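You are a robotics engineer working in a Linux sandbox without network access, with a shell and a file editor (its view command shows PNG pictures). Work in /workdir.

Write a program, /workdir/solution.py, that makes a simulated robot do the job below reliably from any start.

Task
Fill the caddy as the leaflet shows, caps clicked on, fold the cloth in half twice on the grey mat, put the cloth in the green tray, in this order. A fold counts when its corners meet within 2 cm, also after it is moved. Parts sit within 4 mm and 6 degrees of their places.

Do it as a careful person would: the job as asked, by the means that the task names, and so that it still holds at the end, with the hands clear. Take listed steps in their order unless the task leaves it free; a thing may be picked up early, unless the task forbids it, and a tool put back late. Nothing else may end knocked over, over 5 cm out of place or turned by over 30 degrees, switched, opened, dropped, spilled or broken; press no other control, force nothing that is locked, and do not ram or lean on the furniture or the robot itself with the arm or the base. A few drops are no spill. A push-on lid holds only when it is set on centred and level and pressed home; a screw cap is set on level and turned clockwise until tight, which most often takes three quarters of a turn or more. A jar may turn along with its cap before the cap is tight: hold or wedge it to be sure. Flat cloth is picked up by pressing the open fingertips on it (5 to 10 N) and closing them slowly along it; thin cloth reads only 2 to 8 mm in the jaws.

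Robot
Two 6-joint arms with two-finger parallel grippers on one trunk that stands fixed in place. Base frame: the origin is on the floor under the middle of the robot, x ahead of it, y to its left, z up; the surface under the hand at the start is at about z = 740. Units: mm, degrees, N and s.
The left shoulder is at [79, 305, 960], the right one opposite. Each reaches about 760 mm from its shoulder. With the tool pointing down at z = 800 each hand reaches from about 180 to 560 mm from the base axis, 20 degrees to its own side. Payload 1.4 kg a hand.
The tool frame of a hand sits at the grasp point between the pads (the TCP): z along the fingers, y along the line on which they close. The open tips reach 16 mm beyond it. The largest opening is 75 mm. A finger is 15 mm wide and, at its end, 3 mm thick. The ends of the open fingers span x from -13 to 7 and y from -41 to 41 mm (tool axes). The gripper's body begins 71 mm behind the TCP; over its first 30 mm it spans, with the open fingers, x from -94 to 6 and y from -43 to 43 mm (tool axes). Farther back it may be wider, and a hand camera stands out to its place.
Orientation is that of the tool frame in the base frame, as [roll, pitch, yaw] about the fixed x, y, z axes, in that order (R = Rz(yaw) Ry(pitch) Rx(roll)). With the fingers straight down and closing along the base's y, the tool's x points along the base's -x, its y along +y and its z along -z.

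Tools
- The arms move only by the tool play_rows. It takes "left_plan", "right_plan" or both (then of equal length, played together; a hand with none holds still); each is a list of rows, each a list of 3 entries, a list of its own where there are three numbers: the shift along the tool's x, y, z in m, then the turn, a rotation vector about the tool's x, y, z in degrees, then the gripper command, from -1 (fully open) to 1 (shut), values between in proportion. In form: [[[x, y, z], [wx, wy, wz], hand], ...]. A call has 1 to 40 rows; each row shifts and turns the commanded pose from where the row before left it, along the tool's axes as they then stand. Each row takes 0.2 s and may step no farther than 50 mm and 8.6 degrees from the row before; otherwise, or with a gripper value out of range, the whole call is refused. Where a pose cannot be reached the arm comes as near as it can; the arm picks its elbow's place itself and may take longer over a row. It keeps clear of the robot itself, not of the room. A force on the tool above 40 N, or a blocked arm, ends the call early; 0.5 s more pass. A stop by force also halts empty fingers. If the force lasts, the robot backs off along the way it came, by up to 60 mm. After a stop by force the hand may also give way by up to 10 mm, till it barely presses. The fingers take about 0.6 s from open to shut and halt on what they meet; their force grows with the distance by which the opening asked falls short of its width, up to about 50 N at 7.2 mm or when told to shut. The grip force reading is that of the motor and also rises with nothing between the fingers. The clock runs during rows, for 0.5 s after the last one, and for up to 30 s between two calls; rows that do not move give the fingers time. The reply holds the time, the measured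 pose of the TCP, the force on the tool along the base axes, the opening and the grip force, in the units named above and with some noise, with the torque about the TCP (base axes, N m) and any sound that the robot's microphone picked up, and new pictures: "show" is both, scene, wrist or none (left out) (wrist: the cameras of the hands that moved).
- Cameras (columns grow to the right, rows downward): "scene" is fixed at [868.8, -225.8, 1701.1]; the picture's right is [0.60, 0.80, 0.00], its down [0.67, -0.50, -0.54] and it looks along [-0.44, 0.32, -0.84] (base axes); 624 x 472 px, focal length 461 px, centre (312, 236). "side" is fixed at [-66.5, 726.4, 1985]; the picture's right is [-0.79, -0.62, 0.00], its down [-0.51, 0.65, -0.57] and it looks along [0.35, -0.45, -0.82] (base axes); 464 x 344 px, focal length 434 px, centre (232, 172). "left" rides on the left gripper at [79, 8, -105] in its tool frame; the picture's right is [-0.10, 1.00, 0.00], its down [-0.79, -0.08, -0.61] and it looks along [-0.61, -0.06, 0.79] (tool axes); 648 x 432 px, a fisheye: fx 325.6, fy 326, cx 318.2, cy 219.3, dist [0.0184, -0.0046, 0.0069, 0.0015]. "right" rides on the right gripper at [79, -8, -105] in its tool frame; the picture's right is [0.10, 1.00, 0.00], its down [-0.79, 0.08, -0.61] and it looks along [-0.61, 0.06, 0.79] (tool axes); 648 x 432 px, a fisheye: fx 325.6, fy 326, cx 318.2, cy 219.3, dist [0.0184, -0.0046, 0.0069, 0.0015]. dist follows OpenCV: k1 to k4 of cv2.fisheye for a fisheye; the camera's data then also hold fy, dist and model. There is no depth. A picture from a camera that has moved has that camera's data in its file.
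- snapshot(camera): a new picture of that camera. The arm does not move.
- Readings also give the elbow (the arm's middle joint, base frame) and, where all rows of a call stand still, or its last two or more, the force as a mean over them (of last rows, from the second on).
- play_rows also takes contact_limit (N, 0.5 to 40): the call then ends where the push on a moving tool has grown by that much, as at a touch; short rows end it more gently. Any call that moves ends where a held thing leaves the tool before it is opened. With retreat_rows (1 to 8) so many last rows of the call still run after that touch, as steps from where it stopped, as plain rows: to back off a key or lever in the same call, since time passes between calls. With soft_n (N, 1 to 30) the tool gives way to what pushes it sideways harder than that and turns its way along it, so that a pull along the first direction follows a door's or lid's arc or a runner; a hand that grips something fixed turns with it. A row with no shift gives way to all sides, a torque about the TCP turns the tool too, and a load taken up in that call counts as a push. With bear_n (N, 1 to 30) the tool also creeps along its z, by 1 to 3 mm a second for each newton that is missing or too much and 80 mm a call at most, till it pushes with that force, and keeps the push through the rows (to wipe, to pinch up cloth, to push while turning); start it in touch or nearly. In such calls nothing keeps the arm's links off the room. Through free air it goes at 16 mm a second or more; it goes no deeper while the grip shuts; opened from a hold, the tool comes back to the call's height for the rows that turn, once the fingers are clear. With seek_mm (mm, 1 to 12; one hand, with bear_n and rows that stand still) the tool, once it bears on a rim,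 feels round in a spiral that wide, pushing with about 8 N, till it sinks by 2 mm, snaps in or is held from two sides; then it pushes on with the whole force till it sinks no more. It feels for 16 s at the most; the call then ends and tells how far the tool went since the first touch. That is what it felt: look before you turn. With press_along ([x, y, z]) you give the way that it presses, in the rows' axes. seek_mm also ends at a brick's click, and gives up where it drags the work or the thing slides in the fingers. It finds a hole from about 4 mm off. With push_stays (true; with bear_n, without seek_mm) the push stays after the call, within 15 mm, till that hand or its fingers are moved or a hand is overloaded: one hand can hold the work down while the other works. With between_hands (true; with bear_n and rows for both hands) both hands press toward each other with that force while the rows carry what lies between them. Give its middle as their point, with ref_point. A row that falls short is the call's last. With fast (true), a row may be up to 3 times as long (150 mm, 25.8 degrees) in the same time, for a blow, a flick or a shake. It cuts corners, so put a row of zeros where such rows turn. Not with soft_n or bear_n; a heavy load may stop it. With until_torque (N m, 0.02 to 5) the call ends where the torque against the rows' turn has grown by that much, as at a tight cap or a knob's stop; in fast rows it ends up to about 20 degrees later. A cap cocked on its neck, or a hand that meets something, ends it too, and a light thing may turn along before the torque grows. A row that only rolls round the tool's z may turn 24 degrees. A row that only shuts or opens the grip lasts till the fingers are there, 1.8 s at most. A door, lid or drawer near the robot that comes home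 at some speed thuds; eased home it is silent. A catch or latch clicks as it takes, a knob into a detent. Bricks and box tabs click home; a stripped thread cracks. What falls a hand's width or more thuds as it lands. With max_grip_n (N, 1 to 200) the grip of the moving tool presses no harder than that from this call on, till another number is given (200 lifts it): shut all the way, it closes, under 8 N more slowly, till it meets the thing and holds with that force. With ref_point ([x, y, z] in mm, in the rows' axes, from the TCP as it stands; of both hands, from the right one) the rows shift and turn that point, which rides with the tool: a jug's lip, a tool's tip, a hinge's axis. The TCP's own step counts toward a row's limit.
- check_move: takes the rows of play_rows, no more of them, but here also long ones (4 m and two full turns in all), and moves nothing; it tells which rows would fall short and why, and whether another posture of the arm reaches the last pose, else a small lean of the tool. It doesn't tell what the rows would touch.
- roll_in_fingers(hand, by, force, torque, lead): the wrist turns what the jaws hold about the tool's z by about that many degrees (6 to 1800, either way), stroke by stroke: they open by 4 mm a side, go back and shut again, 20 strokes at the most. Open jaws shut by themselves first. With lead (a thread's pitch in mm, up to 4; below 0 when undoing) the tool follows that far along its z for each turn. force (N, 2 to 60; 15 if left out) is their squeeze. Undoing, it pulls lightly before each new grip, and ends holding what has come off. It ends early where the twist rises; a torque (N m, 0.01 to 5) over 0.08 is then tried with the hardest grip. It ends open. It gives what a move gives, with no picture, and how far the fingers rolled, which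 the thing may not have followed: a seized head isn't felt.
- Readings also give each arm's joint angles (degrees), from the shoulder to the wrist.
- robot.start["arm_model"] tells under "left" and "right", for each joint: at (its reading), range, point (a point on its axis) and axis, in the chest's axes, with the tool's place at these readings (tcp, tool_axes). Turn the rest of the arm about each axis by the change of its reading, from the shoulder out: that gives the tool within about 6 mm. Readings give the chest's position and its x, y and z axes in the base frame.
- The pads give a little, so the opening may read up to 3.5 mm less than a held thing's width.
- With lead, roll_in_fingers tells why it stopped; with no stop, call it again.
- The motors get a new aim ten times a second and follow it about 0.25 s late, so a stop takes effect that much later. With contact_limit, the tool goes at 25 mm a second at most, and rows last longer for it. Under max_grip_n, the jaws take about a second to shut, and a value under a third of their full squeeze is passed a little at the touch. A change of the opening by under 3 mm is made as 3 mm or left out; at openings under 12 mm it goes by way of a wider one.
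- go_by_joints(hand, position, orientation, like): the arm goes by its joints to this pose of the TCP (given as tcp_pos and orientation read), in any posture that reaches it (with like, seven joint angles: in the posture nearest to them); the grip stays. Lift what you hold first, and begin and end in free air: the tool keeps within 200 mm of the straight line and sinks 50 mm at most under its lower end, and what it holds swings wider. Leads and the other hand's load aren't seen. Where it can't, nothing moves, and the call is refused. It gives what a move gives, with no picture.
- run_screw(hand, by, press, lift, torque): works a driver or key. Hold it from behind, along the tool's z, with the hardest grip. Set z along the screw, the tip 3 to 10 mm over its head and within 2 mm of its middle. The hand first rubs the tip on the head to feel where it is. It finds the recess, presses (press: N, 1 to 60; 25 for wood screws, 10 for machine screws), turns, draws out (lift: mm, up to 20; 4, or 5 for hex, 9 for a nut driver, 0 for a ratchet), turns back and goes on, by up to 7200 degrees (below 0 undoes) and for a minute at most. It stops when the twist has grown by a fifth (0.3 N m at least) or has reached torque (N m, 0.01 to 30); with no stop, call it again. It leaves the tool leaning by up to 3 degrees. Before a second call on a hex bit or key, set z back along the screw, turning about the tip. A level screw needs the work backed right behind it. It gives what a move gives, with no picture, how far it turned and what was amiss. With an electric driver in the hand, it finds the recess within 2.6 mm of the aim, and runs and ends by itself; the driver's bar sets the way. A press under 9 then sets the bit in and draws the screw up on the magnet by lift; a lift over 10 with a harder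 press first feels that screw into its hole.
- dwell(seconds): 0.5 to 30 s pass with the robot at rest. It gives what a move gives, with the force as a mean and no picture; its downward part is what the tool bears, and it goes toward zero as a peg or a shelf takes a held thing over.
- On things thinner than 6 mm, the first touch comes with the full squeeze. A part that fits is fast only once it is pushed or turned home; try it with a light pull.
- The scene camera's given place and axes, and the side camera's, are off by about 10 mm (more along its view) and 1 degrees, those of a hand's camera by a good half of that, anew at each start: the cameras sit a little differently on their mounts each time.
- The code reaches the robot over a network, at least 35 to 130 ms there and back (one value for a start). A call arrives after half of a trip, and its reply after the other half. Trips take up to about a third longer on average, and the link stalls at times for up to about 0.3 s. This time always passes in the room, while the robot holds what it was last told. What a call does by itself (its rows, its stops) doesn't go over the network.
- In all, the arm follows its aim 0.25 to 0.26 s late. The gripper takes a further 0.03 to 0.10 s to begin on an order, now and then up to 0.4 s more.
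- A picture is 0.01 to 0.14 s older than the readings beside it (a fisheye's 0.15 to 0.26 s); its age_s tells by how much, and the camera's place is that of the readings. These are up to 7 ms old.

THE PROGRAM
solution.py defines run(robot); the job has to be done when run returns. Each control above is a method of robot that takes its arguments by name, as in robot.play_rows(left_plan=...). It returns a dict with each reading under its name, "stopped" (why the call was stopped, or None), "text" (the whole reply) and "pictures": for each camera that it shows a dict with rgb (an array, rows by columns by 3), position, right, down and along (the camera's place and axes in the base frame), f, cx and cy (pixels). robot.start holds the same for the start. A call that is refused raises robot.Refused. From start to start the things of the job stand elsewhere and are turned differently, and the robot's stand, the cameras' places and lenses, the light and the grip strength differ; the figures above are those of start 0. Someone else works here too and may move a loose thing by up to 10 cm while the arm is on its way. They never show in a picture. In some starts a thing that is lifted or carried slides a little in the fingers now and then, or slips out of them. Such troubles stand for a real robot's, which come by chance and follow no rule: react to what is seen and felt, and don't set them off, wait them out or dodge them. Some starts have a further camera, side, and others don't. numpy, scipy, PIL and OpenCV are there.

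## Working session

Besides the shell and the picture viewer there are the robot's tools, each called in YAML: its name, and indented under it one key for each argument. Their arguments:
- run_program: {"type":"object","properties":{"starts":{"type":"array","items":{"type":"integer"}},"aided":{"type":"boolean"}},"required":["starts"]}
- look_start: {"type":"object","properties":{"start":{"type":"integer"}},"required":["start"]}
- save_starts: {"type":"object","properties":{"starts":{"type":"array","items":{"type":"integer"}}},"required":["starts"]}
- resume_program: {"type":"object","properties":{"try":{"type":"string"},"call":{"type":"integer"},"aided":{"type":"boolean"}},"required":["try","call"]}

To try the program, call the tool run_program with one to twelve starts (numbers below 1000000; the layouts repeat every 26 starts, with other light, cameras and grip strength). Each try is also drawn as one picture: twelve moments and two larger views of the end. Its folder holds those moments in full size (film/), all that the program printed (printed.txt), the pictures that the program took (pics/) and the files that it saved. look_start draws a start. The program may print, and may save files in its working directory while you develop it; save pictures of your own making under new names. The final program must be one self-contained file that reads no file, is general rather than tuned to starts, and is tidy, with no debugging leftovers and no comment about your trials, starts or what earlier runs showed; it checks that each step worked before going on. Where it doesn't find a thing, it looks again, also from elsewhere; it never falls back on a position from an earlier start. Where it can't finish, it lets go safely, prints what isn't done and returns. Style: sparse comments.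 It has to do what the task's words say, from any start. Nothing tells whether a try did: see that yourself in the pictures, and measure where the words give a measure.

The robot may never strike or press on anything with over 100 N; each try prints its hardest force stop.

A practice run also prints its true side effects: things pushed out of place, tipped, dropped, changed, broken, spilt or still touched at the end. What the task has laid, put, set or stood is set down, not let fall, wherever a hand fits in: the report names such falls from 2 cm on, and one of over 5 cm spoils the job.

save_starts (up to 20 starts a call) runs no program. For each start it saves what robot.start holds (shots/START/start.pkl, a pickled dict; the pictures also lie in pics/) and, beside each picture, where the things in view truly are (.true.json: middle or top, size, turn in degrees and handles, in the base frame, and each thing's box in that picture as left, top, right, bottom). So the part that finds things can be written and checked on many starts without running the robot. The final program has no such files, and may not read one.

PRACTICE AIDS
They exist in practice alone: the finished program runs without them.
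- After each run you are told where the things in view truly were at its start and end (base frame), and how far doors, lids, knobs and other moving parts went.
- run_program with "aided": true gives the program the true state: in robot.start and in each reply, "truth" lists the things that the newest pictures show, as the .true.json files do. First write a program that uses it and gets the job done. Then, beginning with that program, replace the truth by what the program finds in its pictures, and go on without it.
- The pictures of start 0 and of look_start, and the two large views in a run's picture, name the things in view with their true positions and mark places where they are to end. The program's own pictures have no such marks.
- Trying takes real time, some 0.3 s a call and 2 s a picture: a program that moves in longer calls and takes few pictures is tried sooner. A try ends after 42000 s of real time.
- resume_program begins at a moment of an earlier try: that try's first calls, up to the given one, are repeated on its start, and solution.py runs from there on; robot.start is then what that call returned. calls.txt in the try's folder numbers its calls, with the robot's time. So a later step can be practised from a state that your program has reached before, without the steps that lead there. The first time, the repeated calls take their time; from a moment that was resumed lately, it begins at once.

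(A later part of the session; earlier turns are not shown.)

```bash
cd /workdir && cat > cad.py <<'E'
# cad.py RUN : true offsets of the parts in the caddy's frame at the end (aided runs)
from off import *
for d in sorted(glob.glob(f'runs/{sys.argv[1]}_start*')):
    T={}
    for n,_,_,r in load(d+'/log.pkl'):
        if len(sys.argv)>2 and n>int(sys.argv[2]): break
        for t in r.get('truth') or []: T[t['name']]=t
    c=T['marker caddy'];P=flat(*c['centre'][:2],740,c['yaw']).inv();s=''
    for name,seat in [(i+' marker',HOLES[i]) for i in INKS]+[('board eraser',POCKET),('board spray bottle',RING)]:
        m=P.carry(np.array([T[name]['centre']],float))[0]-seat; s+=' %.1f,%.1f/%s'%(m[0],m[1],T[name].get('tilt')) if norm(m[:2])<20 else ' -'
    print(d.split('start')[1],s)
E
python3 cad.py 147; python3 cad.py 147 325 | grep "^6"; python3 - <<'E'
from off import *
for n,_,_,r in load('runs/147_start6/log.pkl'):
    if 300<n<322:
        T={t['name']:t for t in r.get('truth') or []}
        if 'red marker' in T: print(n,T['red marker']['centre'],T['red marker'].get('tilt'),T['marker caddy']['centre'],T['marker caddy']['yaw'],end=';')
print(T['red marker'])
E
```

```text
1  0.3,1.2/0 -0.5,-0.0/0 -0.2,-0.4/0 1.0,-1.0/0 1.4,-0.0/0 -1.2,-1.5/0
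10  -0.5,1.2/0 -0.5,0.4/0 -0.5,-0.4/0 0.5,-0.2/0 1.6,-0.6/0 1.6,-2.1/0
11  0.0,1.0/0 0.0,-1.0/0 0.0,0.0/0 -1.0,0.0/0 -1.0,0.0/0 -2.0,-1.0/0
12  -0.2,0.2/1 -0.0,1.6/1 -0.7,1.8/1 -1.2,0.1/1 -1.8,0.3/1 -1.0,-0.8/1
13  1.0,1.0/0 1.0,1.0/0 -1.0,0.0/0 0.0,1.0/0 -1.0,0.0/0 2.0,-1.0/0
14  0.9,-0.4/0 0.1,0.6/0 0.2,0.5/0 0.3,0.5/0 -0.5,-1.1/0 -1.4,-2.2/0
15  - -0.8,-0.0/1 0.4,2.3/1 -0.4,2.5/1 - -
16  0.0,1.0/0 0.0,0.0/0 0.0,0.0/0 1.0,-1.0/0 - -
3  -0.2,-0.3/0 0.2,-1.2/0 -0.2,-1.1/0 0.3,-1.0/0 1.4,-1.3/0 1.3,-2.0/0
6  -1.1,0.0/0 0.2,0.0/0 - -0.4,-0.2/0 - -
8  -0.5,0.5/0 -0.4,0.2/0 -0.4,0.9/0 -0.3,0.6/0 -2.1,-0.5/0 1.1,1.7/0
9  -0.4,1.2/0 -0.6,1.1/0 1.5,-1.2/0 - 2.1,0.6/0 1.3,1.2/0
6  -1.1,0.0/0 0.2,0.0/0 0.2,0.5/0 -0.4,-0.2/0 - -
301 [523.0, 350.0, 810.0] 0 [543.0, 318.0, 763.0] 68.0;302 [523.0, 350.0, 810.0] 0 [543.0, 318.0, 763.0] 68.0;303 [523.0, 350.0, 810.0] 0 [543.0, 318.0, 763.0] 68.0;304 [523.0, 350.0, 810.0] 0 [543.0, 318.0, 763.0] 68.0;305 [523.0, 350.0, 810.0] 0 [543.0, 318.0, 763.0] 68.0;306 [523.0, 350.0, 810.0] 0 [543.0, 318.0, 763.0] 68.0;307 [523.0, 350.0, 810.0] 0 [543.0, 318.0, 763.0] 68.0;308 [523.0, 350.0, 810.0] 0 [543.0, 318.0, 763.0] 68.0;309 [523.0, 350.0, 810.0] 0 [543.0, 318.0, 763.0] 68.0;310 [524.0, 351.0, 810.0] 1 [543.0, 318.0, 763.0] 68.0;311 [524.0, 351.0, 810.0] 1 [543.0, 318.0, 763.0] 68.0;312 [524.0, 351.0, 810.0] 2 [543.0, 318.0, 763.0] 68.0;313 [523.0, 350.0, 810.0] 1 [543.0, 318.0, 763.0] 68.0;314 [523.0, 350.0, 810.0] 1 [543.0, 318.0, 763.0] 68.0;315 [523.0, 349.0, 810.0] 1 [543.0, 318.0, 763.0] 68.0;316 [524.0, 349.0, 810.0] 1 [543.0, 318.0, 763.0] 68.0;317 [523.0, 350.0, 810.0] 0 [543.0, 318.0, 763.0] 68.0;318 [523.0, 350.0, 810.0] 0 [543.0, 318.0, 763.0] 68.0;319 [523.0, 350.0, 810.0] 0 [543.0, 318.0, 763.0] 68.0;320 [523.0, 350.0, 810.0] 0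 [543.0, 318.0, 763.0] 68.0;321 [523.0, 350.0, 810.0] 0 [543.0, 318.0, 763.0] 68.0;{'name': 'red marker', 'centre': [523.0, 350.0, 810.0], 'size': [18.0, 18.0, 128.0], 'yaw': -121.0, 'tilt': 0, 'foot_top_z': [746.0, 874.0]}
```

```bash
cd /workdir && python3 - <<'E'
from off import *
b=bench('147_start16','red-cap'); n=[s[0] for s in load('runs/147_start16/states.pkl') if s[0]<=283][-1]; v=replay('147_start16',b,n)
for a in b.arms: print(a.side,a.q,a.opening)
b.right.q=PARK['right'];cap=b.caps[1]; st,seat=b.plan(cap,b.seat(cap)); arm=st.arm; print(st.way,st.opening,st.width)
q=arm.joints(st.tool.shifted(st.way))
for op in (75,st.opening): print(op,[(t.name,gap(t.solids(),arm.balls(q,op)).round()) for t in b.things if gap(t.solids(),arm.balls(q,op))<10])
b=bench('147_start15','blue-marker'); R={n:r for n,_,_,r in load('runs/147_start15/log.pkl')}
for n in range(175,183):
    b.left.read(R[n]); print(n,(b.left.tool()*Pose(PAD)).p,b.left.force,b.left.opening,b.left.q)
E
ls runs/147_start15/c_17*; ./lg.sh 147_start9 '^red marker 0' 40 70;  ./lg.sh 147_start9 '^eraser 0' 50 60; grep -a -B3 -A6 -m1 "^green cap 0 [56]" runs/147_start9/out.txt | cut -c1-70
```

```text
left [-63.06  26.61 110.88  54.06  37.44 -36.74] 74.9
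right [-24.85 -28.05  97.86  85.09   0.14   0.13] 74.9
[ 0.   -0.01 42.75] 33.0 20.0
75 [('bottle', np.float64(-8.0))]
33.0 [('bottle', np.float64(8.0))]
175 [393.76 322.82 791.08] [-4.   2.4  1.5] 27.1 [-13.74  47.89  89.34  53.96  39.39 -16.56]
176 [393.75 323.31 791.27] [-1.58  0.66  0.19] 27.1 [-13.65  47.88  89.31  54.02  39.39 -16.58]
177 [392.58 338.71 772.5 ] [ 6.  -2.2 -2.6] 27.1 [-11.52  49.1   92.02  48.5   39.64 -13.97]
178 [403.78 340.35 763.2 ] [ 3.4 -4.   1.9] 27.1 [-11.34  49.21  93.6   42.59  40.14 -11.58]
179 [400.76 341.84 762.51] [-2.2 -2.4  3.2] 27.1 [-11.22  48.95  94.43  42.21  40.22 -11.69]
180 [400.43 343.33 761.42] [-2.1 -3.6  3.9] 27.1 [-11.03  48.65  95.23  41.14  40.3  -11.59]
181 [402.85 342.33 760.62] [ 0.6 -3.3  2.2] 27.1 [-11.14  48.57  95.41  40.25  40.32 -11.46]
182 [393.59 322.81 783.72] [-0.5  0.7 -0.8] 27.1 [-13.99  47.92  91.19  51.05  39.94 -16.51]
runs/147_start15/c_172_check.jpg
runs/147_start15/c_176_pre.jpg
red marker 0 114; refit red marker 0.89 moved [0 0.6 0.2] err [0.4 0.7 0.8] tilt 90; take left tilt 6 q5 2 q6 10 cost 12 True; refit red marker 0.87 moved [-0.2 -0.1 -0] err [0.2 0.6 0.7] tilt 90; gripped 13.5 of 14.0 miss [-1.6 0.1 -3.1]; put cost 4 left tilt 84 q5 -56 q6 13; hold 0.83 [0.5 0.2 -0] [0 0.1 -0.2] 13.5; refit caddy 0.88 moved [1 0.1 0.1] err [0.2 1.3 0.6] tilt 0; hold 0.72 [0.5 0 -0.1] [0 0.1 -0.2] 13.5; miss [1.7 0.8 -5.4] skew 0.1; hold 0.76 [0.4 -0 -0] [0 0 -0.2] 13.5; miss [0.3 0.1 0] skew 0.6; dip [0 2.5 40.9] 1.0; dip [2.3 -1 35] 6.9; dip [4 -1.9 31.1] 10.9; lowered [11.5 -2.3 16.3]; put cost 4 left tilt 84 q5 -56 q6 14; hold 0.77 [-1.4 -0.2 -0.2] [0 0.3 -0.2] 13.2; miss [0.3 0.4 -5.3] skew 0.6; hold 0.73 [-1.4 -0.1 -0.2] [0 0.3 -0.2] 13.2; miss [-0.3 -0.8 -0.2] skew 0.9; dip [-1.8 1.6 39.7] 2.3; dip [4.8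 -1.6 37.4] 4.6; dip [7.4 -3.2 35.8] 6.1; lowered [15.8 -3.5 19.9]; put cost 4 left tilt 84 q5 -56 q6 13; hold 0.85 [-1.9 -0.1 -0.4] [0 0.4 -0.2] 13.2; miss [-0 0.4 -4] skew 0.4; hold 0.88 [-2 -0.1 -0.3] [0 0.4 -0.1] 13.2; miss [0.7 0 -0.4] skew 0.6; dip [-0.1 2.8 41.4] 0.5; dip [4.3 -2 39.8] 2.0; dip [7.2 -2.5 38.5] 3.3; dip [10.8 -1.5 38] 3.8; dip [5.6 -4.1 39.5] 2.4; dip [8.9 -3 37.9] 3.9; put cost 4 left tilt 84 q5 -56 q6 13; STUCK the red marker does not go in 170; hold 0.85 [-2.6 0 -0.4] [0 0.5 -0.2] 13.2; put cost 23 left tilt 6 q5 -4 q6 -61; lowered [1.9 -0.7 0.8];
eraser 0 416; refit eraser 0.86 moved [0.2 -0.5 0.1] err [0.4 0.2 0.3] ti; take left tilt 42 q5 -19 q6 26 cost 26 True; refit eraser 0.90 moved [0.7 0.7 -0.2] err [1.2 0.9 0.2] ti; gripped 44.7 of 44.5 miss [1.6 -0.4 0.2]; put cost 22 left tilt 43 q5 44 q6 -71; hold 0.76 [-2 0.3 0] [0.1 -0.2 0.8] 44.7; refit caddy 0.68 moved [-3.8 0.9 3.6] err [-3.3 2.8 3.1] ti; hold 0.83 [-2 -0 -0] [-0.2 -0.3 0.2] 44.7; refit caddy 0.47 moved [1.8 -3.1 -0.4] err [-1.5 -0.2 2.7] ; miss [2.1 -3.8 -3.4] skew 0.2; hold 0.72 [0.3 0.5 -0.2] [-0.1 -0.9 0.2] 44.4; refit caddy 0.66 moved [0.9 -0.2 -0.2] err [-0.7 -0.4 2.5] ; miss [4.1 1.8 6.1] skew 0.7; hold 0.86 [-2.3 0.7 -0] [0.3 -0.4 0.9] 44.4; refit caddy 0.73 moved [-0.6 -0.1 0] err [-1.3 -0.6 2.5] ti; miss [-1.7 -1.9 0.2] skew 0.4; slid? 0.60 -> 0.94; hold 0.94 [0 0 0] [0 0 0] 44.4; refit caddy 0.72 moved [0.8 0.4 -0.2] err [-0.4 -0.2 2.3] t; miss [-2.2 -10.1 3.4] skew 1.4; hold 0.92 [-0 -0 -0.1] [-0.1 0.2 -0] 44.4; refit caddy 0.42 moved [1.6 -5 0.3] err [1.1 -5.2 2.7] tilt; miss [-1.7 -4.7 -1.7] skew 2.7; dip [-3.6 1.5 10.6] -2.3; dip [2.3 -0.8 6.6] 1.9; dip [4 -0.9 6.3] 2.3; dip [8.8 4 6.8] 1.9; JUMP 461 board eraser [593 274 779] [589 267 779]; dip [4.7 -4.3 6.9] 2.1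; dip [6.5 -0.9 7.2] 1.9; put cost 16 left tilt 43 q5 44 q6 -70; hold 0.95 [-0 -0.3 -0.1] [-0.7 0 -0.4] 44.4; refit caddy 0.42 moved [0.4 -0.8 -0.9] err [1.5 -6 1.8] til; miss [3.2 -1.9 -7.4] skew 0.4; hold 0.94 [-0.1 -0.2 -0.2] [-0.3 0.2 -0.2] 44.4; refit caddy 0.53 moved [-2.8 -4.6 1.5] err [-1.3 -10.6 3.3]; miss [-2 -3.8 1.9] skew 2.3; hold 0.87 [0 -0.3 -0.1] [-0.4 0.1 -0.3] 44.4; refit caddy 0.53 moved [-0.8 -0.4 0.8] err [-2.1 -11 4.1] t; miss [-0.9 -0.3 1.8] skew 0.8; dip [-2.3 0.9 7] 1.3; dip [5.1 -2.4 6.3] 2.0; dip [6.6 -1.7 5.6] 2.9; dip [11.2 3 6.4] 2.1; JUMP 484 board eraser [597 266 778] [592 260 779]; dip [7 -4.3 6] 3.1; dip [8.6 -0.1 6.2] 2.8; put cost 18 left tilt 43 q5 44 q6 -74; hold 0.94 [-0 -0.2 -0.1] [-0 0.1 0.1] 44.4; refit caddy 0.46 moved [-0.6 -1.5 0.3] err [-2.7 -12.4 4.3];
    refit caddy 0.48 moved [-0.2  0.5 -0. ] err [-0.7  0.5  0.9] tilt 
    seated? [ 2.2  0.3 -2.6] tilt 2.2 red cap 0.96 moved [ 2.2  0.3 -2
    seated? [ 4.4 -3.3 -2.2] tilt 0.4 green cap 0.97 moved [ 4.4 -3.3 
green cap 0 616
    refit caddy 0.32 moved [-8.6  2.4 -0. ] err [-9.3  2.9  0.9] tilt 
    refit caddy 0.76 moved [-0.3 -0.4  0.7] err [-1.1  0.2  1.7] tilt 
    refit caddy 0.68 moved [0.8 3.9 0.7] err [-0.2  4.   2.4] tilt 0
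    seated? [ 2.3 -4.2 -0.5] tilt 2.8 green cap 0.92 moved [ 2.3 -4.2 
    refit caddy 0.64 moved [-3.2 -1.   0.1] err [-3.4  3.   2.5] tilt 
    seated? [ 3.9 -4.4 -0. ] tilt 4.3 green cap 0.98 moved [ 3.9 -4.4 
```

```bash
cd /workdir && python3 - <<'E'
import cv2,glob,numpy as np
from mont import mont
P=sorted(glob.glob('runs/147_start9/c_*'))
pick=lambda lo,tag,k=0:[f for f in P if int(f.split('c_')[1][:3])>=lo and tag in f][k]
F=['runs/147_start15/c_176_pre.jpg',pick(114,'base'),pick(114,'put',1),pick(416,'base'),pick(416,'put',0),pick(416,'put',4)]
mont([np.uint8(255*(cv2.resize(cv2.imread(f),None,fx=.8,fy=.8,interpolation=cv2.INTER_AREA)/255.)**.8) for f in F],3,'tmp/a.png',1,[f[5:] for f in F])
E
```

```text
(no output)
```

View /workdir/tmp/a.png

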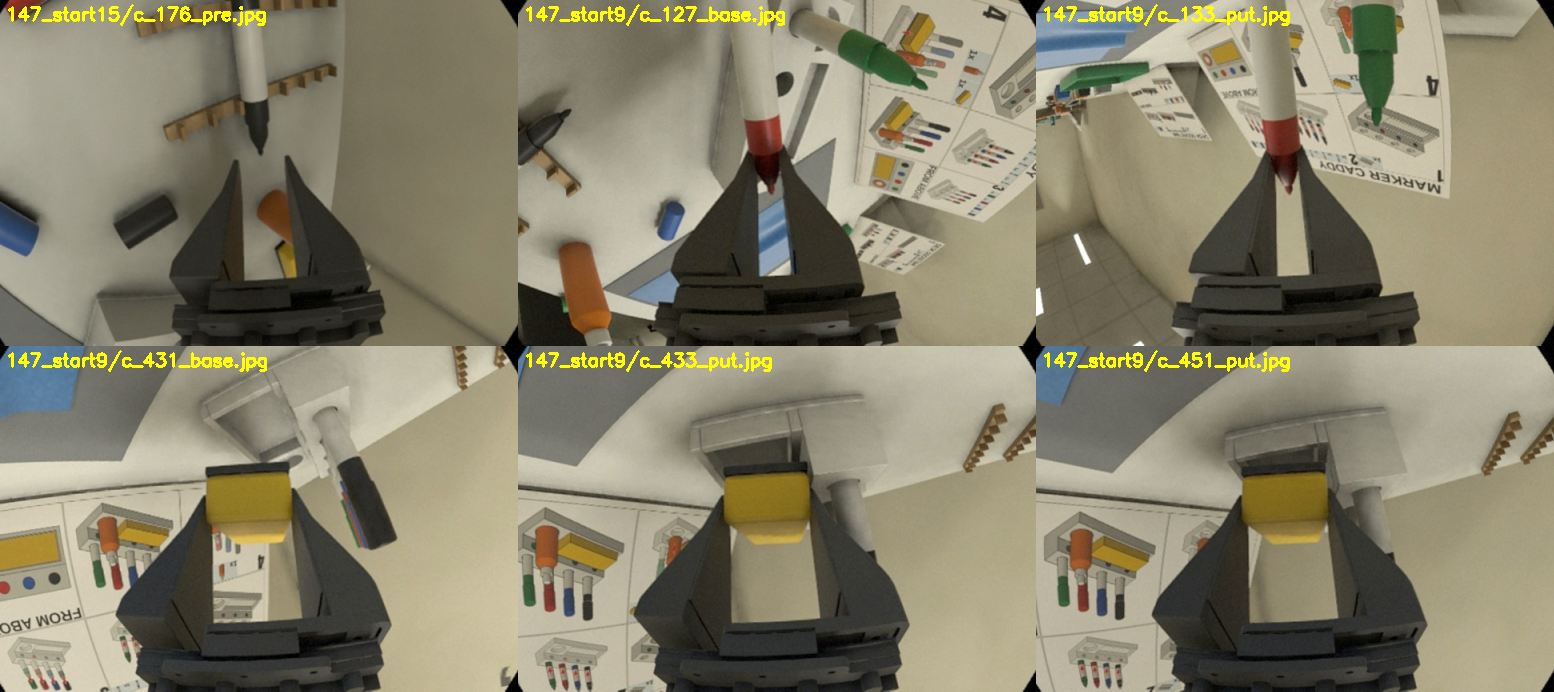

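```bash
cd /workdir && python3 - <<'E'
from off import *
b=bench('147_start15','blue-marker'); v=replay('147_start15',b,176); m=b.markers[0]
st,seat=b.plan(m,b.seat(m)); arm=st.arm; print(m.pose.p,m.pose.R[:,2],(st.tool*Pose(PAD)).p,st.tool.R[:,2],st.way,arm.joints(st.tool))
print('tips',st.tool.carry(np.array([[x,y,16] for x in(-5.5,7) for y in(-15,15)],float)).round(), m.pose.inv().carry(st.tool.carry(np.array([[x,y,16] for x in(-5.5,7) for y in(-15,15)],float)))[:,2])
L={n:(kw,r) for n,_,kw,r in load('runs/147_start15/log.pkl')}
for n in (177,178,181): print(L[n][1]['left_wrist_torque'],L[n][1]['text'][-150:].replace('\n',' ')[:0])
for o in b.takes(m):
    c=o.cost[:,0]+o.holds.cost; k=np.argsort(c)[:400]; k=k[np.isfinite(c[k])]; l=b.leaves(o.arm,m,b.seat(m),o.holds[k]).cost.min(1); j=np.argsort(c[k]+l)[:4]
    print(o.arm.side,len(k),np.isfinite(l).sum(),[(round(float(c[k][i]+l[i]),1),round(slant(o.stance(k[i],0).tool)),float(o.holds.width[k[i]])) for i in j],'best take %.0f'%c.min())
im,f=ortho([v]+[w for w in b.views[b.left] if norm((w.pose.p-m.middle())[:2])<120][:0],330,440,290,410,.25,752)
for p in st.tool.carry(np.array([[x,y,16] for x in(-5.5,7) for y in(-15,15)],float)): cv2.circle(im,f(v.ground(v.pixels(p),752)),3,(0,0,255),-1)
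cv2.imwrite('tmp/a.png',im)
E
grep -n "def finger_points" -A22 src/b_shapes.py
```

```text
[287.47 352.05 755.62] [ 1.  0. -0.] [392.47 351.45 756.21] [-0.    0.64 -0.77] [ -0.03 -27.94  33.33] [ -9.82  50.77  93.49  44.16  40.11 -11.85]
tips [[399. 344. 741.]
 [399. 367. 760.]
 [386. 344. 741.]
 [386. 367. 760.]] [111.25 111.25  98.75  98.75]
[-0.02, 0.01, 0.02] 
[-0.06, -0.11, 0.04] 
[-0.01, -0.13, -0.01] 
left 125 6 [(19.7, 40, 14.0), (21.5, 40, 14.0), (26.4, 40, 14.0), (29.8, 30, 17.3)] best take 5
right 10 0 [(inf, 50, 18.0), (inf, 52, 18.0), (inf, 55, 18.0), (inf, 59, 18.0)] best take 19
93:def finger_points(opening, sign, step):
94-    rim = along(FINGER, step)
95-    plate = np.r_[rim, [[0, 0], [-8, -12], [-8, -30], [-25, -30], [-8, -50], [-35, -50], [-60, -55]]]
96-    thick = np.interp(plate[:, 1], [-57, -5, 16], [27, 6, 2.8])
97-    return np.concatenate([np.c_[plate[:, 0], sign * (opening / 2 + t), plate[:, 1]] for t in (0 * thick, thick)])
98-
99-
100-def hand_balls(side, opening):
101-    fingers = np.concatenate([finger_points(opening, sign, 9) for sign in (-1, 1)])
102-    body = [[x, y, -86, 17] for x in (-80, -56, -32, -8) for y in (-30, 0, 30)]
103-    camera = [[*(MOUNT[side][0] - [x, 0, 0]), r] for x, r in ((0, 18), (25, 10), (45, 10), (65, 10))]
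104-    return np.r_[np.c_[fingers, np.zeros(len(fingers))], body, camera, [[-44, 0, -125, 44]]]
105-
106-
107-def carry_balls(pose, balls):
108-    centres = pose.carry(balls[:, :3])
109-    return np.concatenate([centres, np.broadcast_to(balls[:, 3:], centres.shape[:-1] + (1,))], -1)
```

View /workdir/tmp/a.png

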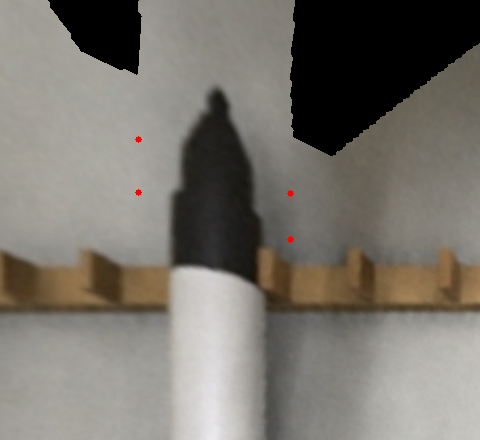

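```bash
cd /workdir && python3 - <<'E'
from off import *
b=bench('147_start15','blue-marker'); v=replay('147_start15',b,176); arm=b.left
R={n:r for n,_,_,r in load('runs/147_start15/log.pkl')}
for n in (177,178,181):
    arm.read(R[n]); B=arm.balls(arm.q,27)
    print(n,R[n]['clock'],[(t.name,float(gap(t.solids(),B,60).round())) for t in b.things if gap(t.solids(),B,60)<40],[float(gap([s],B,60).round()) for s in b.fixtures if gap([s],B,60)<30])
print([(n,t['centre'],t['tilt']) for n in (176,183) for t in R[n]['truth'] if 'bottle' in t['name']])
E
ls runs/147_start15/film; sed -n '176,180p' runs/147_start15/text.txt | cut -c1-250; sed -n 85,92p src/b_shapes.py
```

```text
177 363.4 [('caddy', 37.0), ('bottle', 28.0), ('black marker', 11.0), ('blue marker', 16.0), ('black cap', 27.0)] [16.0, 12.0, 12.0]
178 364.6 [('caddy', 30.0), ('bottle', 23.0), ('black marker', 4.0), ('blue marker', 13.0), ('black cap', 23.0)] [7.0, 22.0, 22.0]
181 367.6 [('caddy', 32.0), ('bottle', 22.0), ('black marker', 2.0), ('blue marker', 15.0), ('black cap', 23.0)] [4.0, 21.0, 21.0, 29.0]
[(176, [513.0, 364.0, 798.0], 0), (183, [513.0, 364.0, 798.0], 0)]
00_0s.png
01_21s.png
02_41s.png
03_66s.png
04_94s.png
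05_121s.png
06_162s.png
07_208s.png
08_263s.png
09_328s.png
10_390s.png
11_463s.png
175 play_rows {'left_plan': 23} 361.7 None []
176 play_rows {'left_plan': 1, 'show': 'wrist'} 362.4 None []
177 play_rows {'left_plan': 2} 363.4 None []
178 play_rows {'left_plan': 3} 364.6 None ['the left forearm leant on something, up to 8 N']
179 play_rows {'left_plan': 2} 365.6 None ['the left forearm leant on something, up to 9 N']

def along(corners, step, closed=True):
    """Points at most step apart along a polygon."""
    corners = np.asarray(corners, float)
    ends = np.roll(corners, -1, 0) if closed else corners[1:]
    return np.concatenate([np.linspace(a, b, int(norm(b - a) / step) + 1, endpoint=False) for a, b in zip(corners, ends)])
```

```bash
cd /workdir && grep -aho "\['.*'\]$" runs/14[5-7]_start*/text.txt | sed -E 's/[-0-9.]+/N/g' | cut -c1-120 | sort | uniq -c | sort -rn | head -12; grep -ac "leant" runs/14[5-7]_start*/text.txt | grep -v ":0"; python3 -c "
import cv2;im=cv2.imread('runs/147_start15/film/10_390s.png');print(im.shape)"
```

```text
    494 ['head pan, tilt: [N, N]']
    105 ['taken']
     38 ['heard: snap']
     29 ['the left forearm leant on something, up to N N']
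      4 ['stopped in row N (left hand): the held thing left the tool; the commanded pose is now the measured one']
      2 ['heard: thud']
      2 ['head pan, tilt: [N, N]', 'heard: snap']
      1 ['head pan, tilt: [N, N]', 'heard: thud, thud, thud']
runs/147_start15/text.txt:29
(400, 640, 3)
```

View /workdir/runs/147_start15/film/10_390s.png

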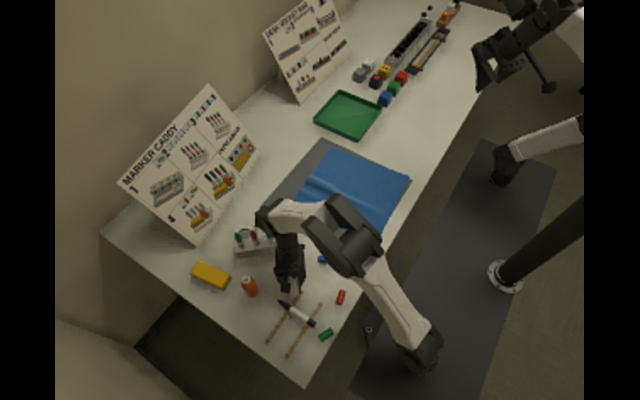

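```bash
cd /workdir && sed -n 63,80p src/a_kin.py; python3 - <<'E'
from off import *
b=bench('147_start15','blue-marker'); v=replay('147_start15',b,176); arm=b.left
R={n:r for n,_,_,r in load('runs/147_start15/log.pkl')}
T={}
for n in range(170,245):
    for t in R[n].get('truth') or []: T[t['name']]=t
    if 'leant' in R[n]['text'] and n in(178,179,181,190,193,205,241):
        arm.read(R[n]); o,F,_,_=chain('left',arm.q+arm.offsets+droop('left',arm.q)); m=camlib.truth(15)['grey mat']['top']
        tip=arm.base.inv().carry((b.mat*flat(m[0],m[1],MAT).inv()).carry(np.array([T['blue marker']['centre']])+64*UP))[0]
        print(n,[(tip-o[k])@F[k] for k in (3,4)],T['blue marker']['tilt'])
E
```

```text
def chain(side, q):
    """Origins and axes of the six links, and the tool's pose."""
    q = np.asarray(q, float)
    R1 = rot(2, q[..., 0])
    R2 = R1 @ rot(1, q[..., 1])
    R3 = R2 @ rot(1, q[..., 2] - 90)
    R4 = R3 @ rot(1, q[..., 3])
    R5 = R4 @ rot(2, q[..., 4])
    R6 = R5 @ rot(0, q[..., 5])
    p2 = SHOULDER[side] + 20 * R1[..., 0]
    p3 = p2 + 264 * R2[..., 2]
    p4 = p3 + R3 @ np.array([245., 0., 60.])
    p5 = p4 + 74 * R4[..., 0]
    origins = [SHOULDER[side] + 0 * p2, p2, p3, p4, p5, p5]
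    return origins, [R1, R2, R3, R4, R5, R6], p5 + R6 @ TCP_IN_FLANGE, R6 @ FLANGE_TO_TOOL


def forward(side, q):
178 [array([91.86, 14.87, 86.84]), array([23.24,  0.27, 86.84])] 4
179 [array([90.52, 14.58, 88.28]), array([22.01,  0.86, 88.28])] 5
181 [array([91.7 , 14.69, 87.77]), array([23.  ,  0.16, 87.77])] 6
190 [array([88.66, 16.89, 86.47]), array([22.02,  3.92, 86.47])] 5
193 [array([87.74, 16.87, 87.31]), array([21.3 ,  4.45, 87.31])] 5
205 [array([88.1 , 16.17, 87.44]), array([21.16,  3.56, 87.44])] 6
241 [array([87.35, 17.72, 86.73]), array([21.53,  5.32, 86.73])] 6
```

```bash
cd /workdir && cat > mk.py <<'E'
# mk.py RUN ink lo hi : true foot of a marker against its hole
from off import *
run,ink,lo,hi=sys.argv[1],sys.argv[2],int(sys.argv[3]),int(sys.argv[4]);b=bench(run,'survey');T={}
for n,_,kw,r in load(f'runs/{run}/log.pkl'):
    for t in r.get('truth') or []: T[t['name']]=t
    if lo<=n<=hi:
        c=T['marker caddy'];h=(flat(*c['centre'][:2],740,c['yaw'])*Pose(HOLES[ink])).p;m=T[ink+' marker']
        print(n,(np.array(m['centre'])-h-64*UP).round(),m['tilt'],np.round(r['left_ft_force']),end='; ')
E
python3 mk.py 147_start9 red 132 162 | sed -E 's/\.//g; s/ +/ /g'
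```

```text
132 [11 -6 5] 13 [-2 0 -0]; 133 [11 -6 5] 13 [ 0 1 -0]; 134 [14 -6 -1] 13 [-1 -0 0]; 135 [16 -7 -6] 16 [-3 -1 0]; 136 [ 17 -7 -10] 18 [2 3 1]; 137 [ 4 -2 -10] 4 [ 2 -0 1]; 138 [ 3 -2 -22] 5 [-7 0 5]; 139 [ 3 -2 -22] 5 [-2 -0 -1]; 140 [ 1 -2 8] 4 [ 4 2 -3]; 141 [ 4 -4 9] 19 [ 2 2 -1]; 142 [ 4 -4 9] 19 [ 0 0 -1]; 143 [ 6 -4 5] 19 [-1 -1 0]; 144 [ 4 -3 3] 19 [ 6 2 -2]; 145 [ 4 -3 3] 19 [-3 -1 -0]; 146 [ 5 -3 4] 19 [-2 -0 -0]; 147 [ 5 -3 4] 19 [-2 0 -0]; 148 [ 5 -4 4] 19 [ 2 1 -1]; 149 [ 7 -4 -3] 19 [-2 -1 1]; 150 [12 -6 -5] 20 [-4 -1 1]; 151 [15 -7 -6] 20 [-6 -2 1]; 152 [ 3 -2 -7] 5 [ 3 1 -0]; 153 [ 5 -2 -20] 6 [-8 -1 7]; 154 [ 4 -3 -20] 5 [ 2 1 -1]; 155 [ 2 -3 6] 5 [ 2 0 -1]; 156 [-1 -7 8] 19 [0 0 0]; 157 [-1 -7 8] 19 [ 1 -0 -1]; 158 [ 2 -6 4] 19 [-3 -1 0]; 159 [-1 -6 2] 19 [ 2 1 -1]; 160 [-2 -6 3] 19 [ 2 0 -1]; 161 [-1 -7 4] 19 [-0 1 -4]; 162 [-1 -7 4] 19 [ 0 -0 -2]; 
```

```bash
cd /workdir && sed -n 100,139p src/f_things.py; cat runs/147_start*/out.txt | grep -a "refit caddy" | python3 -c "
import sys,re,numpy as np
A=np.array([[float(x) for x in re.findall(r'-?\d+\.?\d*',l)[:7]] for l in sys.stdin])
for lo,hi in((-2,.35),(.35,.5),(.5,.6),(.6,.7),(.7,.8),(.8,1.1)):
    B=A[(A[:,0]>lo)&(A[:,0]<=hi)];e=np.hypot(B[:,4],B[:,5]);e0=np.hypot(B[:,4]-B[:,1],B[:,5]-B[:,2]);print(lo,len(B),'after',np.percentile(e,[50,90,100]).round(1),'before',np.percentile(e0,[50,90,100]).round(1))"
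```

```text
def fit(shape, pose, views, spread, reaches=(8, 4, 2), others=(), held=False, about=None, alike=()):
    """Moves a shape onto its edges in the views; returns its pose and the share of its outline that was found, -1 if none is in sight.

    Edges are left out where other solids hide them, or where solids of a like colour stand behind them."""
    x, spread, about = np.zeros(7), np.r_[spread, BLOOM], pose.p if about is None else about
    moved = lambda x: Pose(about + x[:3], turn(x[3:6])) * pose.shifted(-about)
    reaches, spare = list(reaches), 3
    while reaches:
        reach, terms, expected = reaches[0], [], 0
        for view in views:
            frame = view.tool if held else Pose()
            where = frame * moved(x)
            eye = where.inv().carry(view.pose.p[None])[0]
            outline = shape.outline(eye)
            outline = outline[view.sees(where.carry(outline[:, 0])) & ~hidden(outline[:, 0], eye, shape.solids, -.7)]
            points = where.carry(outline[:, 0])
            outline = outline[~hidden(points, view.pose.p, others, 2) & ~hidden(points, 2 * points - view.pose.p, alike, 2)]
            if len(outline):
                uv, normal, strength = view.edges(placed(outline, where), reach)
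                good = strength > .025
                terms.append((view, frame, outline[good, 0], uv[good], normal[good], np.minimum(strength[good] / .12, 1)))
                expected += len(outline)
        if expected < 12:
            return pose, -1.
        misses = lambda x: np.concatenate([np.sum((view.pixels((frame * moved(x)).carry(points)) - uv) * normal, 1) + x[6]
                                           for view, frame, points, uv, normal, _ in terms])
        trust, before = np.concatenate([term[-1] for term in terms]), misses(x)
        for leeway in (.6 * reach, .4 * reach, .3 * reach):
            miss = misses(x)
            weight = trust / (1 + (miss / leeway) ** 2) / .7
            J = np.stack([misses(x + 1e-3 * e) - miss for e in np.eye(7)], 1) * weight[:, None] / 1e-3
            x -= np.linalg.solve(J.T @ J + np.diag(spread ** -2), J.T @ (weight * miss) + x / spread ** 2)
        if spare and np.sum(np.abs(misses(x) - before) > .5 * reach) > .2 * expected:
            spare -= 1
        else:
            reaches.pop(0)
    return moved(x), float(np.sum(np.abs(misses(x)) < 1.2) / expected)


-2 4 after [5.5 8.5 9.7] before [0.7 0.8 0.9]
0.35 16 after [ 3.9 12.3 12.7] before [ 2.3 11.4 12.3]
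0.5 18 after [ 3.  10.8 11.7] before [ 2.7  7.5 12.8]
0.6 36 after [1.2 4.1 8.2] before [ 1.3  2.  12.3]
0.7 95 after [1.  1.9 3.7] before [0.9 1.8 7.4]
0.8 195 after [0.9 1.5 3. ] before [0.9 1.8 8.6]
```

```bash
cd /workdir && wc -l src/*.py && cat src/k_caddy.py
```

```text
   116 src/a_kin.py
   109 src/b_shapes.py
   130 src/c_arm.py
   178 src/d_view.py
   155 src/e_calib.py
   239 src/f_things.py
   142 src/g_motion.py
   105 src/h_survey.py
   192 src/i_plan.py
   291 src/j_hands.py
   150 src/k_caddy.py
   203 src/l_pinch.py
   303 src/m_cloth.py
    39 src/n_run.py
  2352 total
class Filler(Hands):
    """Fills the caddy: markers, then caps, then eraser and bottle."""

    def sequence(self):
        far = lambda thing: -norm((self.caddy.pose * Pose(HOLES[thing.colour])).p - SHOULDER['left'])
        return sorted(self.markers, key=far) + sorted(self.caps, key=far) + [self.eraser, self.bottle]

    @contextmanager
    def foreseen(self, things):
        """The table as it will be when these things are in their seats; their present places count as taken."""
        poses, fixtures = [thing.pose for thing in things], self.fixtures
        self.fixtures = fixtures + [solid for thing in things for solid in thing.solids()]
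        for thing in things:
            thing.pose = self.seat(thing).poses()[0]
        try:
            yield
        finally:
            self.fixtures = fixtures
            for thing, pose in zip(things, poses):
                thing.pose = pose

    def taking(self, thing):
        return min([(options.cost[:, 0] + options.holds.cost).min() for options in self.takes(thing)] + [HOPELESS])

    def seating(self, thing):
        with self.foreseen(self.markers + self.caps):
            holds = HOLDS[thing.shape]
            return min((self.leaves(self.left, thing, self.seat(thing), holds).cost.min(1) + holds.cost).min(), HOPELESS)

    def better_stand(self):
        """A slightly different place for the empty caddy, where it bars a thing or a seat; otherwise None."""
        tests = [(self.taking, thing) for thing in self.sequence() if thing.pose] + [(self.seating, self.eraser)]
        tests = [(test, thing) for test, thing in tests if test(thing) > 38]
        if not tests:
            return None
        solids, stand = self.fixtures[1:] + self.scenery([self.caddy]), self.caddy.pose
        shifts = [0 * UP] + [30 * heading(way) for way in range(0, 360, 60)]
        tried = [(stand.shifted(shift) * flat(0, 0, 0, yaw), norm(shift) / 8 + abs(yaw) / 5) for shift in shifts for yaw in (0, -20, 20)]
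        costs = []
        for self.caddy.pose, effort in tried:
            balls = carry_balls(self.caddy.pose, CADDY.balls)
            free = gap(solids, balls) > 6 and (carry_balls(self.mat.inv(), balls)[:, 1] - balls[:, 3]).min() > MAT_HALF - 15
            costs.append(effort - 10 * (effort == 0) + sum(test(thing) for test, thing in tests) if free or effort == 0 else np.inf)
        self.caddy.pose = stand
        log('stand', [thing.name for _, thing in tests], np.array(costs))  # dev
        return Seat(None, [tried[np.argmin(costs)][0]], 0) if np.argmin(costs) else None

    def clearing_ahead(self, thing):
        """A place for a thing that the markers, once they stand, would bar; otherwise None."""
        now, sequence = self.taking(thing), self.sequence()
        with self.foreseen(sequence[:sequence.index(thing)]):
            return self.clearings(thing, self.seat(thing)) if self.taking(thing) > max(now + 4, 18) else None

    def spot(self, thing):
        view = self.find(thing)
        if thing.shape is CAP:
            self.face_cap(thing, view)

    def rescue(self):
        """After a step that failed: lifts the hands clear, and puts down what they still hold."""
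        for arm in self.arms:
            for attempt in range(3):
                with suppress(Stuck):
                    thing = arm.held
                    if thing:
                        self.grip([arm], 0, 2)
                    if thing and arm.opening < 9:
                        thing.pose, arm.held = arm.tool() * arm.hold, None
                        thing.pose.p[2] = TABLE + 10
                    if arm.tool().p[2] < TABLE + 190:
                        self.glide(arm, arm.tool().shifted(40 * UP), 10)
                    if arm.held:
                        self.put(arm, self.clearings(thing, self.seat(thing) if thing.shape in RESTS else None))
                    break

    def bring(self, thing, where):
        """Moves a thing that is in the way to the place that a function names, if it names one."""
        for attempt in range(3):
            try:
                if not (thing.pose and where()):
                    return
                log('BRING', thing.name, self.robot.n)  # dev
                self.spot(thing)
                seat = where()
                stance = seat and self.choose(thing, self.takes(thing), seat)[1]
                if stance:
                    self.take(thing, stance)
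                    self.put(stance.arm, seat)
                    self.find(thing)
                return
            except Stuck as trouble:
                log('   STUCK', trouble, self.robot.n)  # dev
                self.rescue()

    def sits(self, thing, view):
        """Tells whether a picture shows a thing in its seat."""
        seat = self.seat(thing).poses()[0]
        seat = seat * flat(0, 0, 0, 180 * (thing.pose.R[:, 0] @ seat.R[:, 0] < 0))
        pose, score = fit(thing.shape, seat, [view], [3, 3, 3, 3, 3, 3], (10, 6, 3, 2), self.blockers(thing, view), about=thing.middle())
        miss, tilt = (pose * Pose(thing.shape.middle)).p - (seat * Pose(thing.shape.middle)).p, np.degrees(norm(pose.R[:2, 2]))
        self.note('seated? %s tilt %.1f' % (miss, tilt), thing, pose, score)  # dev
        return score > .45 and norm(miss) < 4.5 and tilt < 4.5 and (thing.fast or miss[2] < 0)

    def seated(self, thing):
        views = []
        for _ in range(3):
            views.append(self.gaze(thing.middle(), 190., [thing], UP, unlike=views))
            self.crop(views[-1], thing.middle(), 'check')  # dev
            if not self.refit(self.caddy, views[-1], least=.4, hidden_counts=True):
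                self.find(self.caddy)
            elif self.sits(thing, views[-1]):
                return True
        return False

    def place(self, thing):
        for attempt in range(9):
            log(thing.name, attempt, self.robot.n)  # dev
            try:
                if thing.base and self.seated(thing):
                    return
                if any(arm.held for arm in self.arms):
                    raise Stuck('a hand is not free')
                self.spot(thing)
                goal = self.seat(thing)
                stance, seat = self.plan(thing, goal)
                log('   take', self.desc(stance), 'cost %.0f' % self.plan_cost, seat is goal)  # dev
                self.take(thing, stance)
                self.put(stance.arm, seat)
            except Stuck as trouble:
                log('   STUCK', trouble, self.robot.n)  # dev
                thing.failures += 1 + 2 * isinstance(trouble, Lost)
                self.rescue()
                if thing.failures > 5:
                    break
        raise Stuck(f'the {thing.name} is not in its place')

    def fill(self):
        self.find(self.caddy)
        self.bring(self.caddy, self.better_stand)
        for thing in self.caps + [self.eraser, self.bottle]:
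            self.bring(thing, lambda: self.clearing_ahead(thing))
        for thing in self.sequence():
            self.place(thing)
            self.mark(thing.name)  # dev
        view = self.gaze(self.caddy.middle() + 40 * UP, 230., [self.caddy], UP)
        self.crop(view, self.caddy.middle(), 'all')  # dev
        self.refit(self.caddy, view, least=.4)
        for thing in self.caps + [self.eraser, self.bottle]:
            if not self.sits(thing, view):
                self.place(thing)
```

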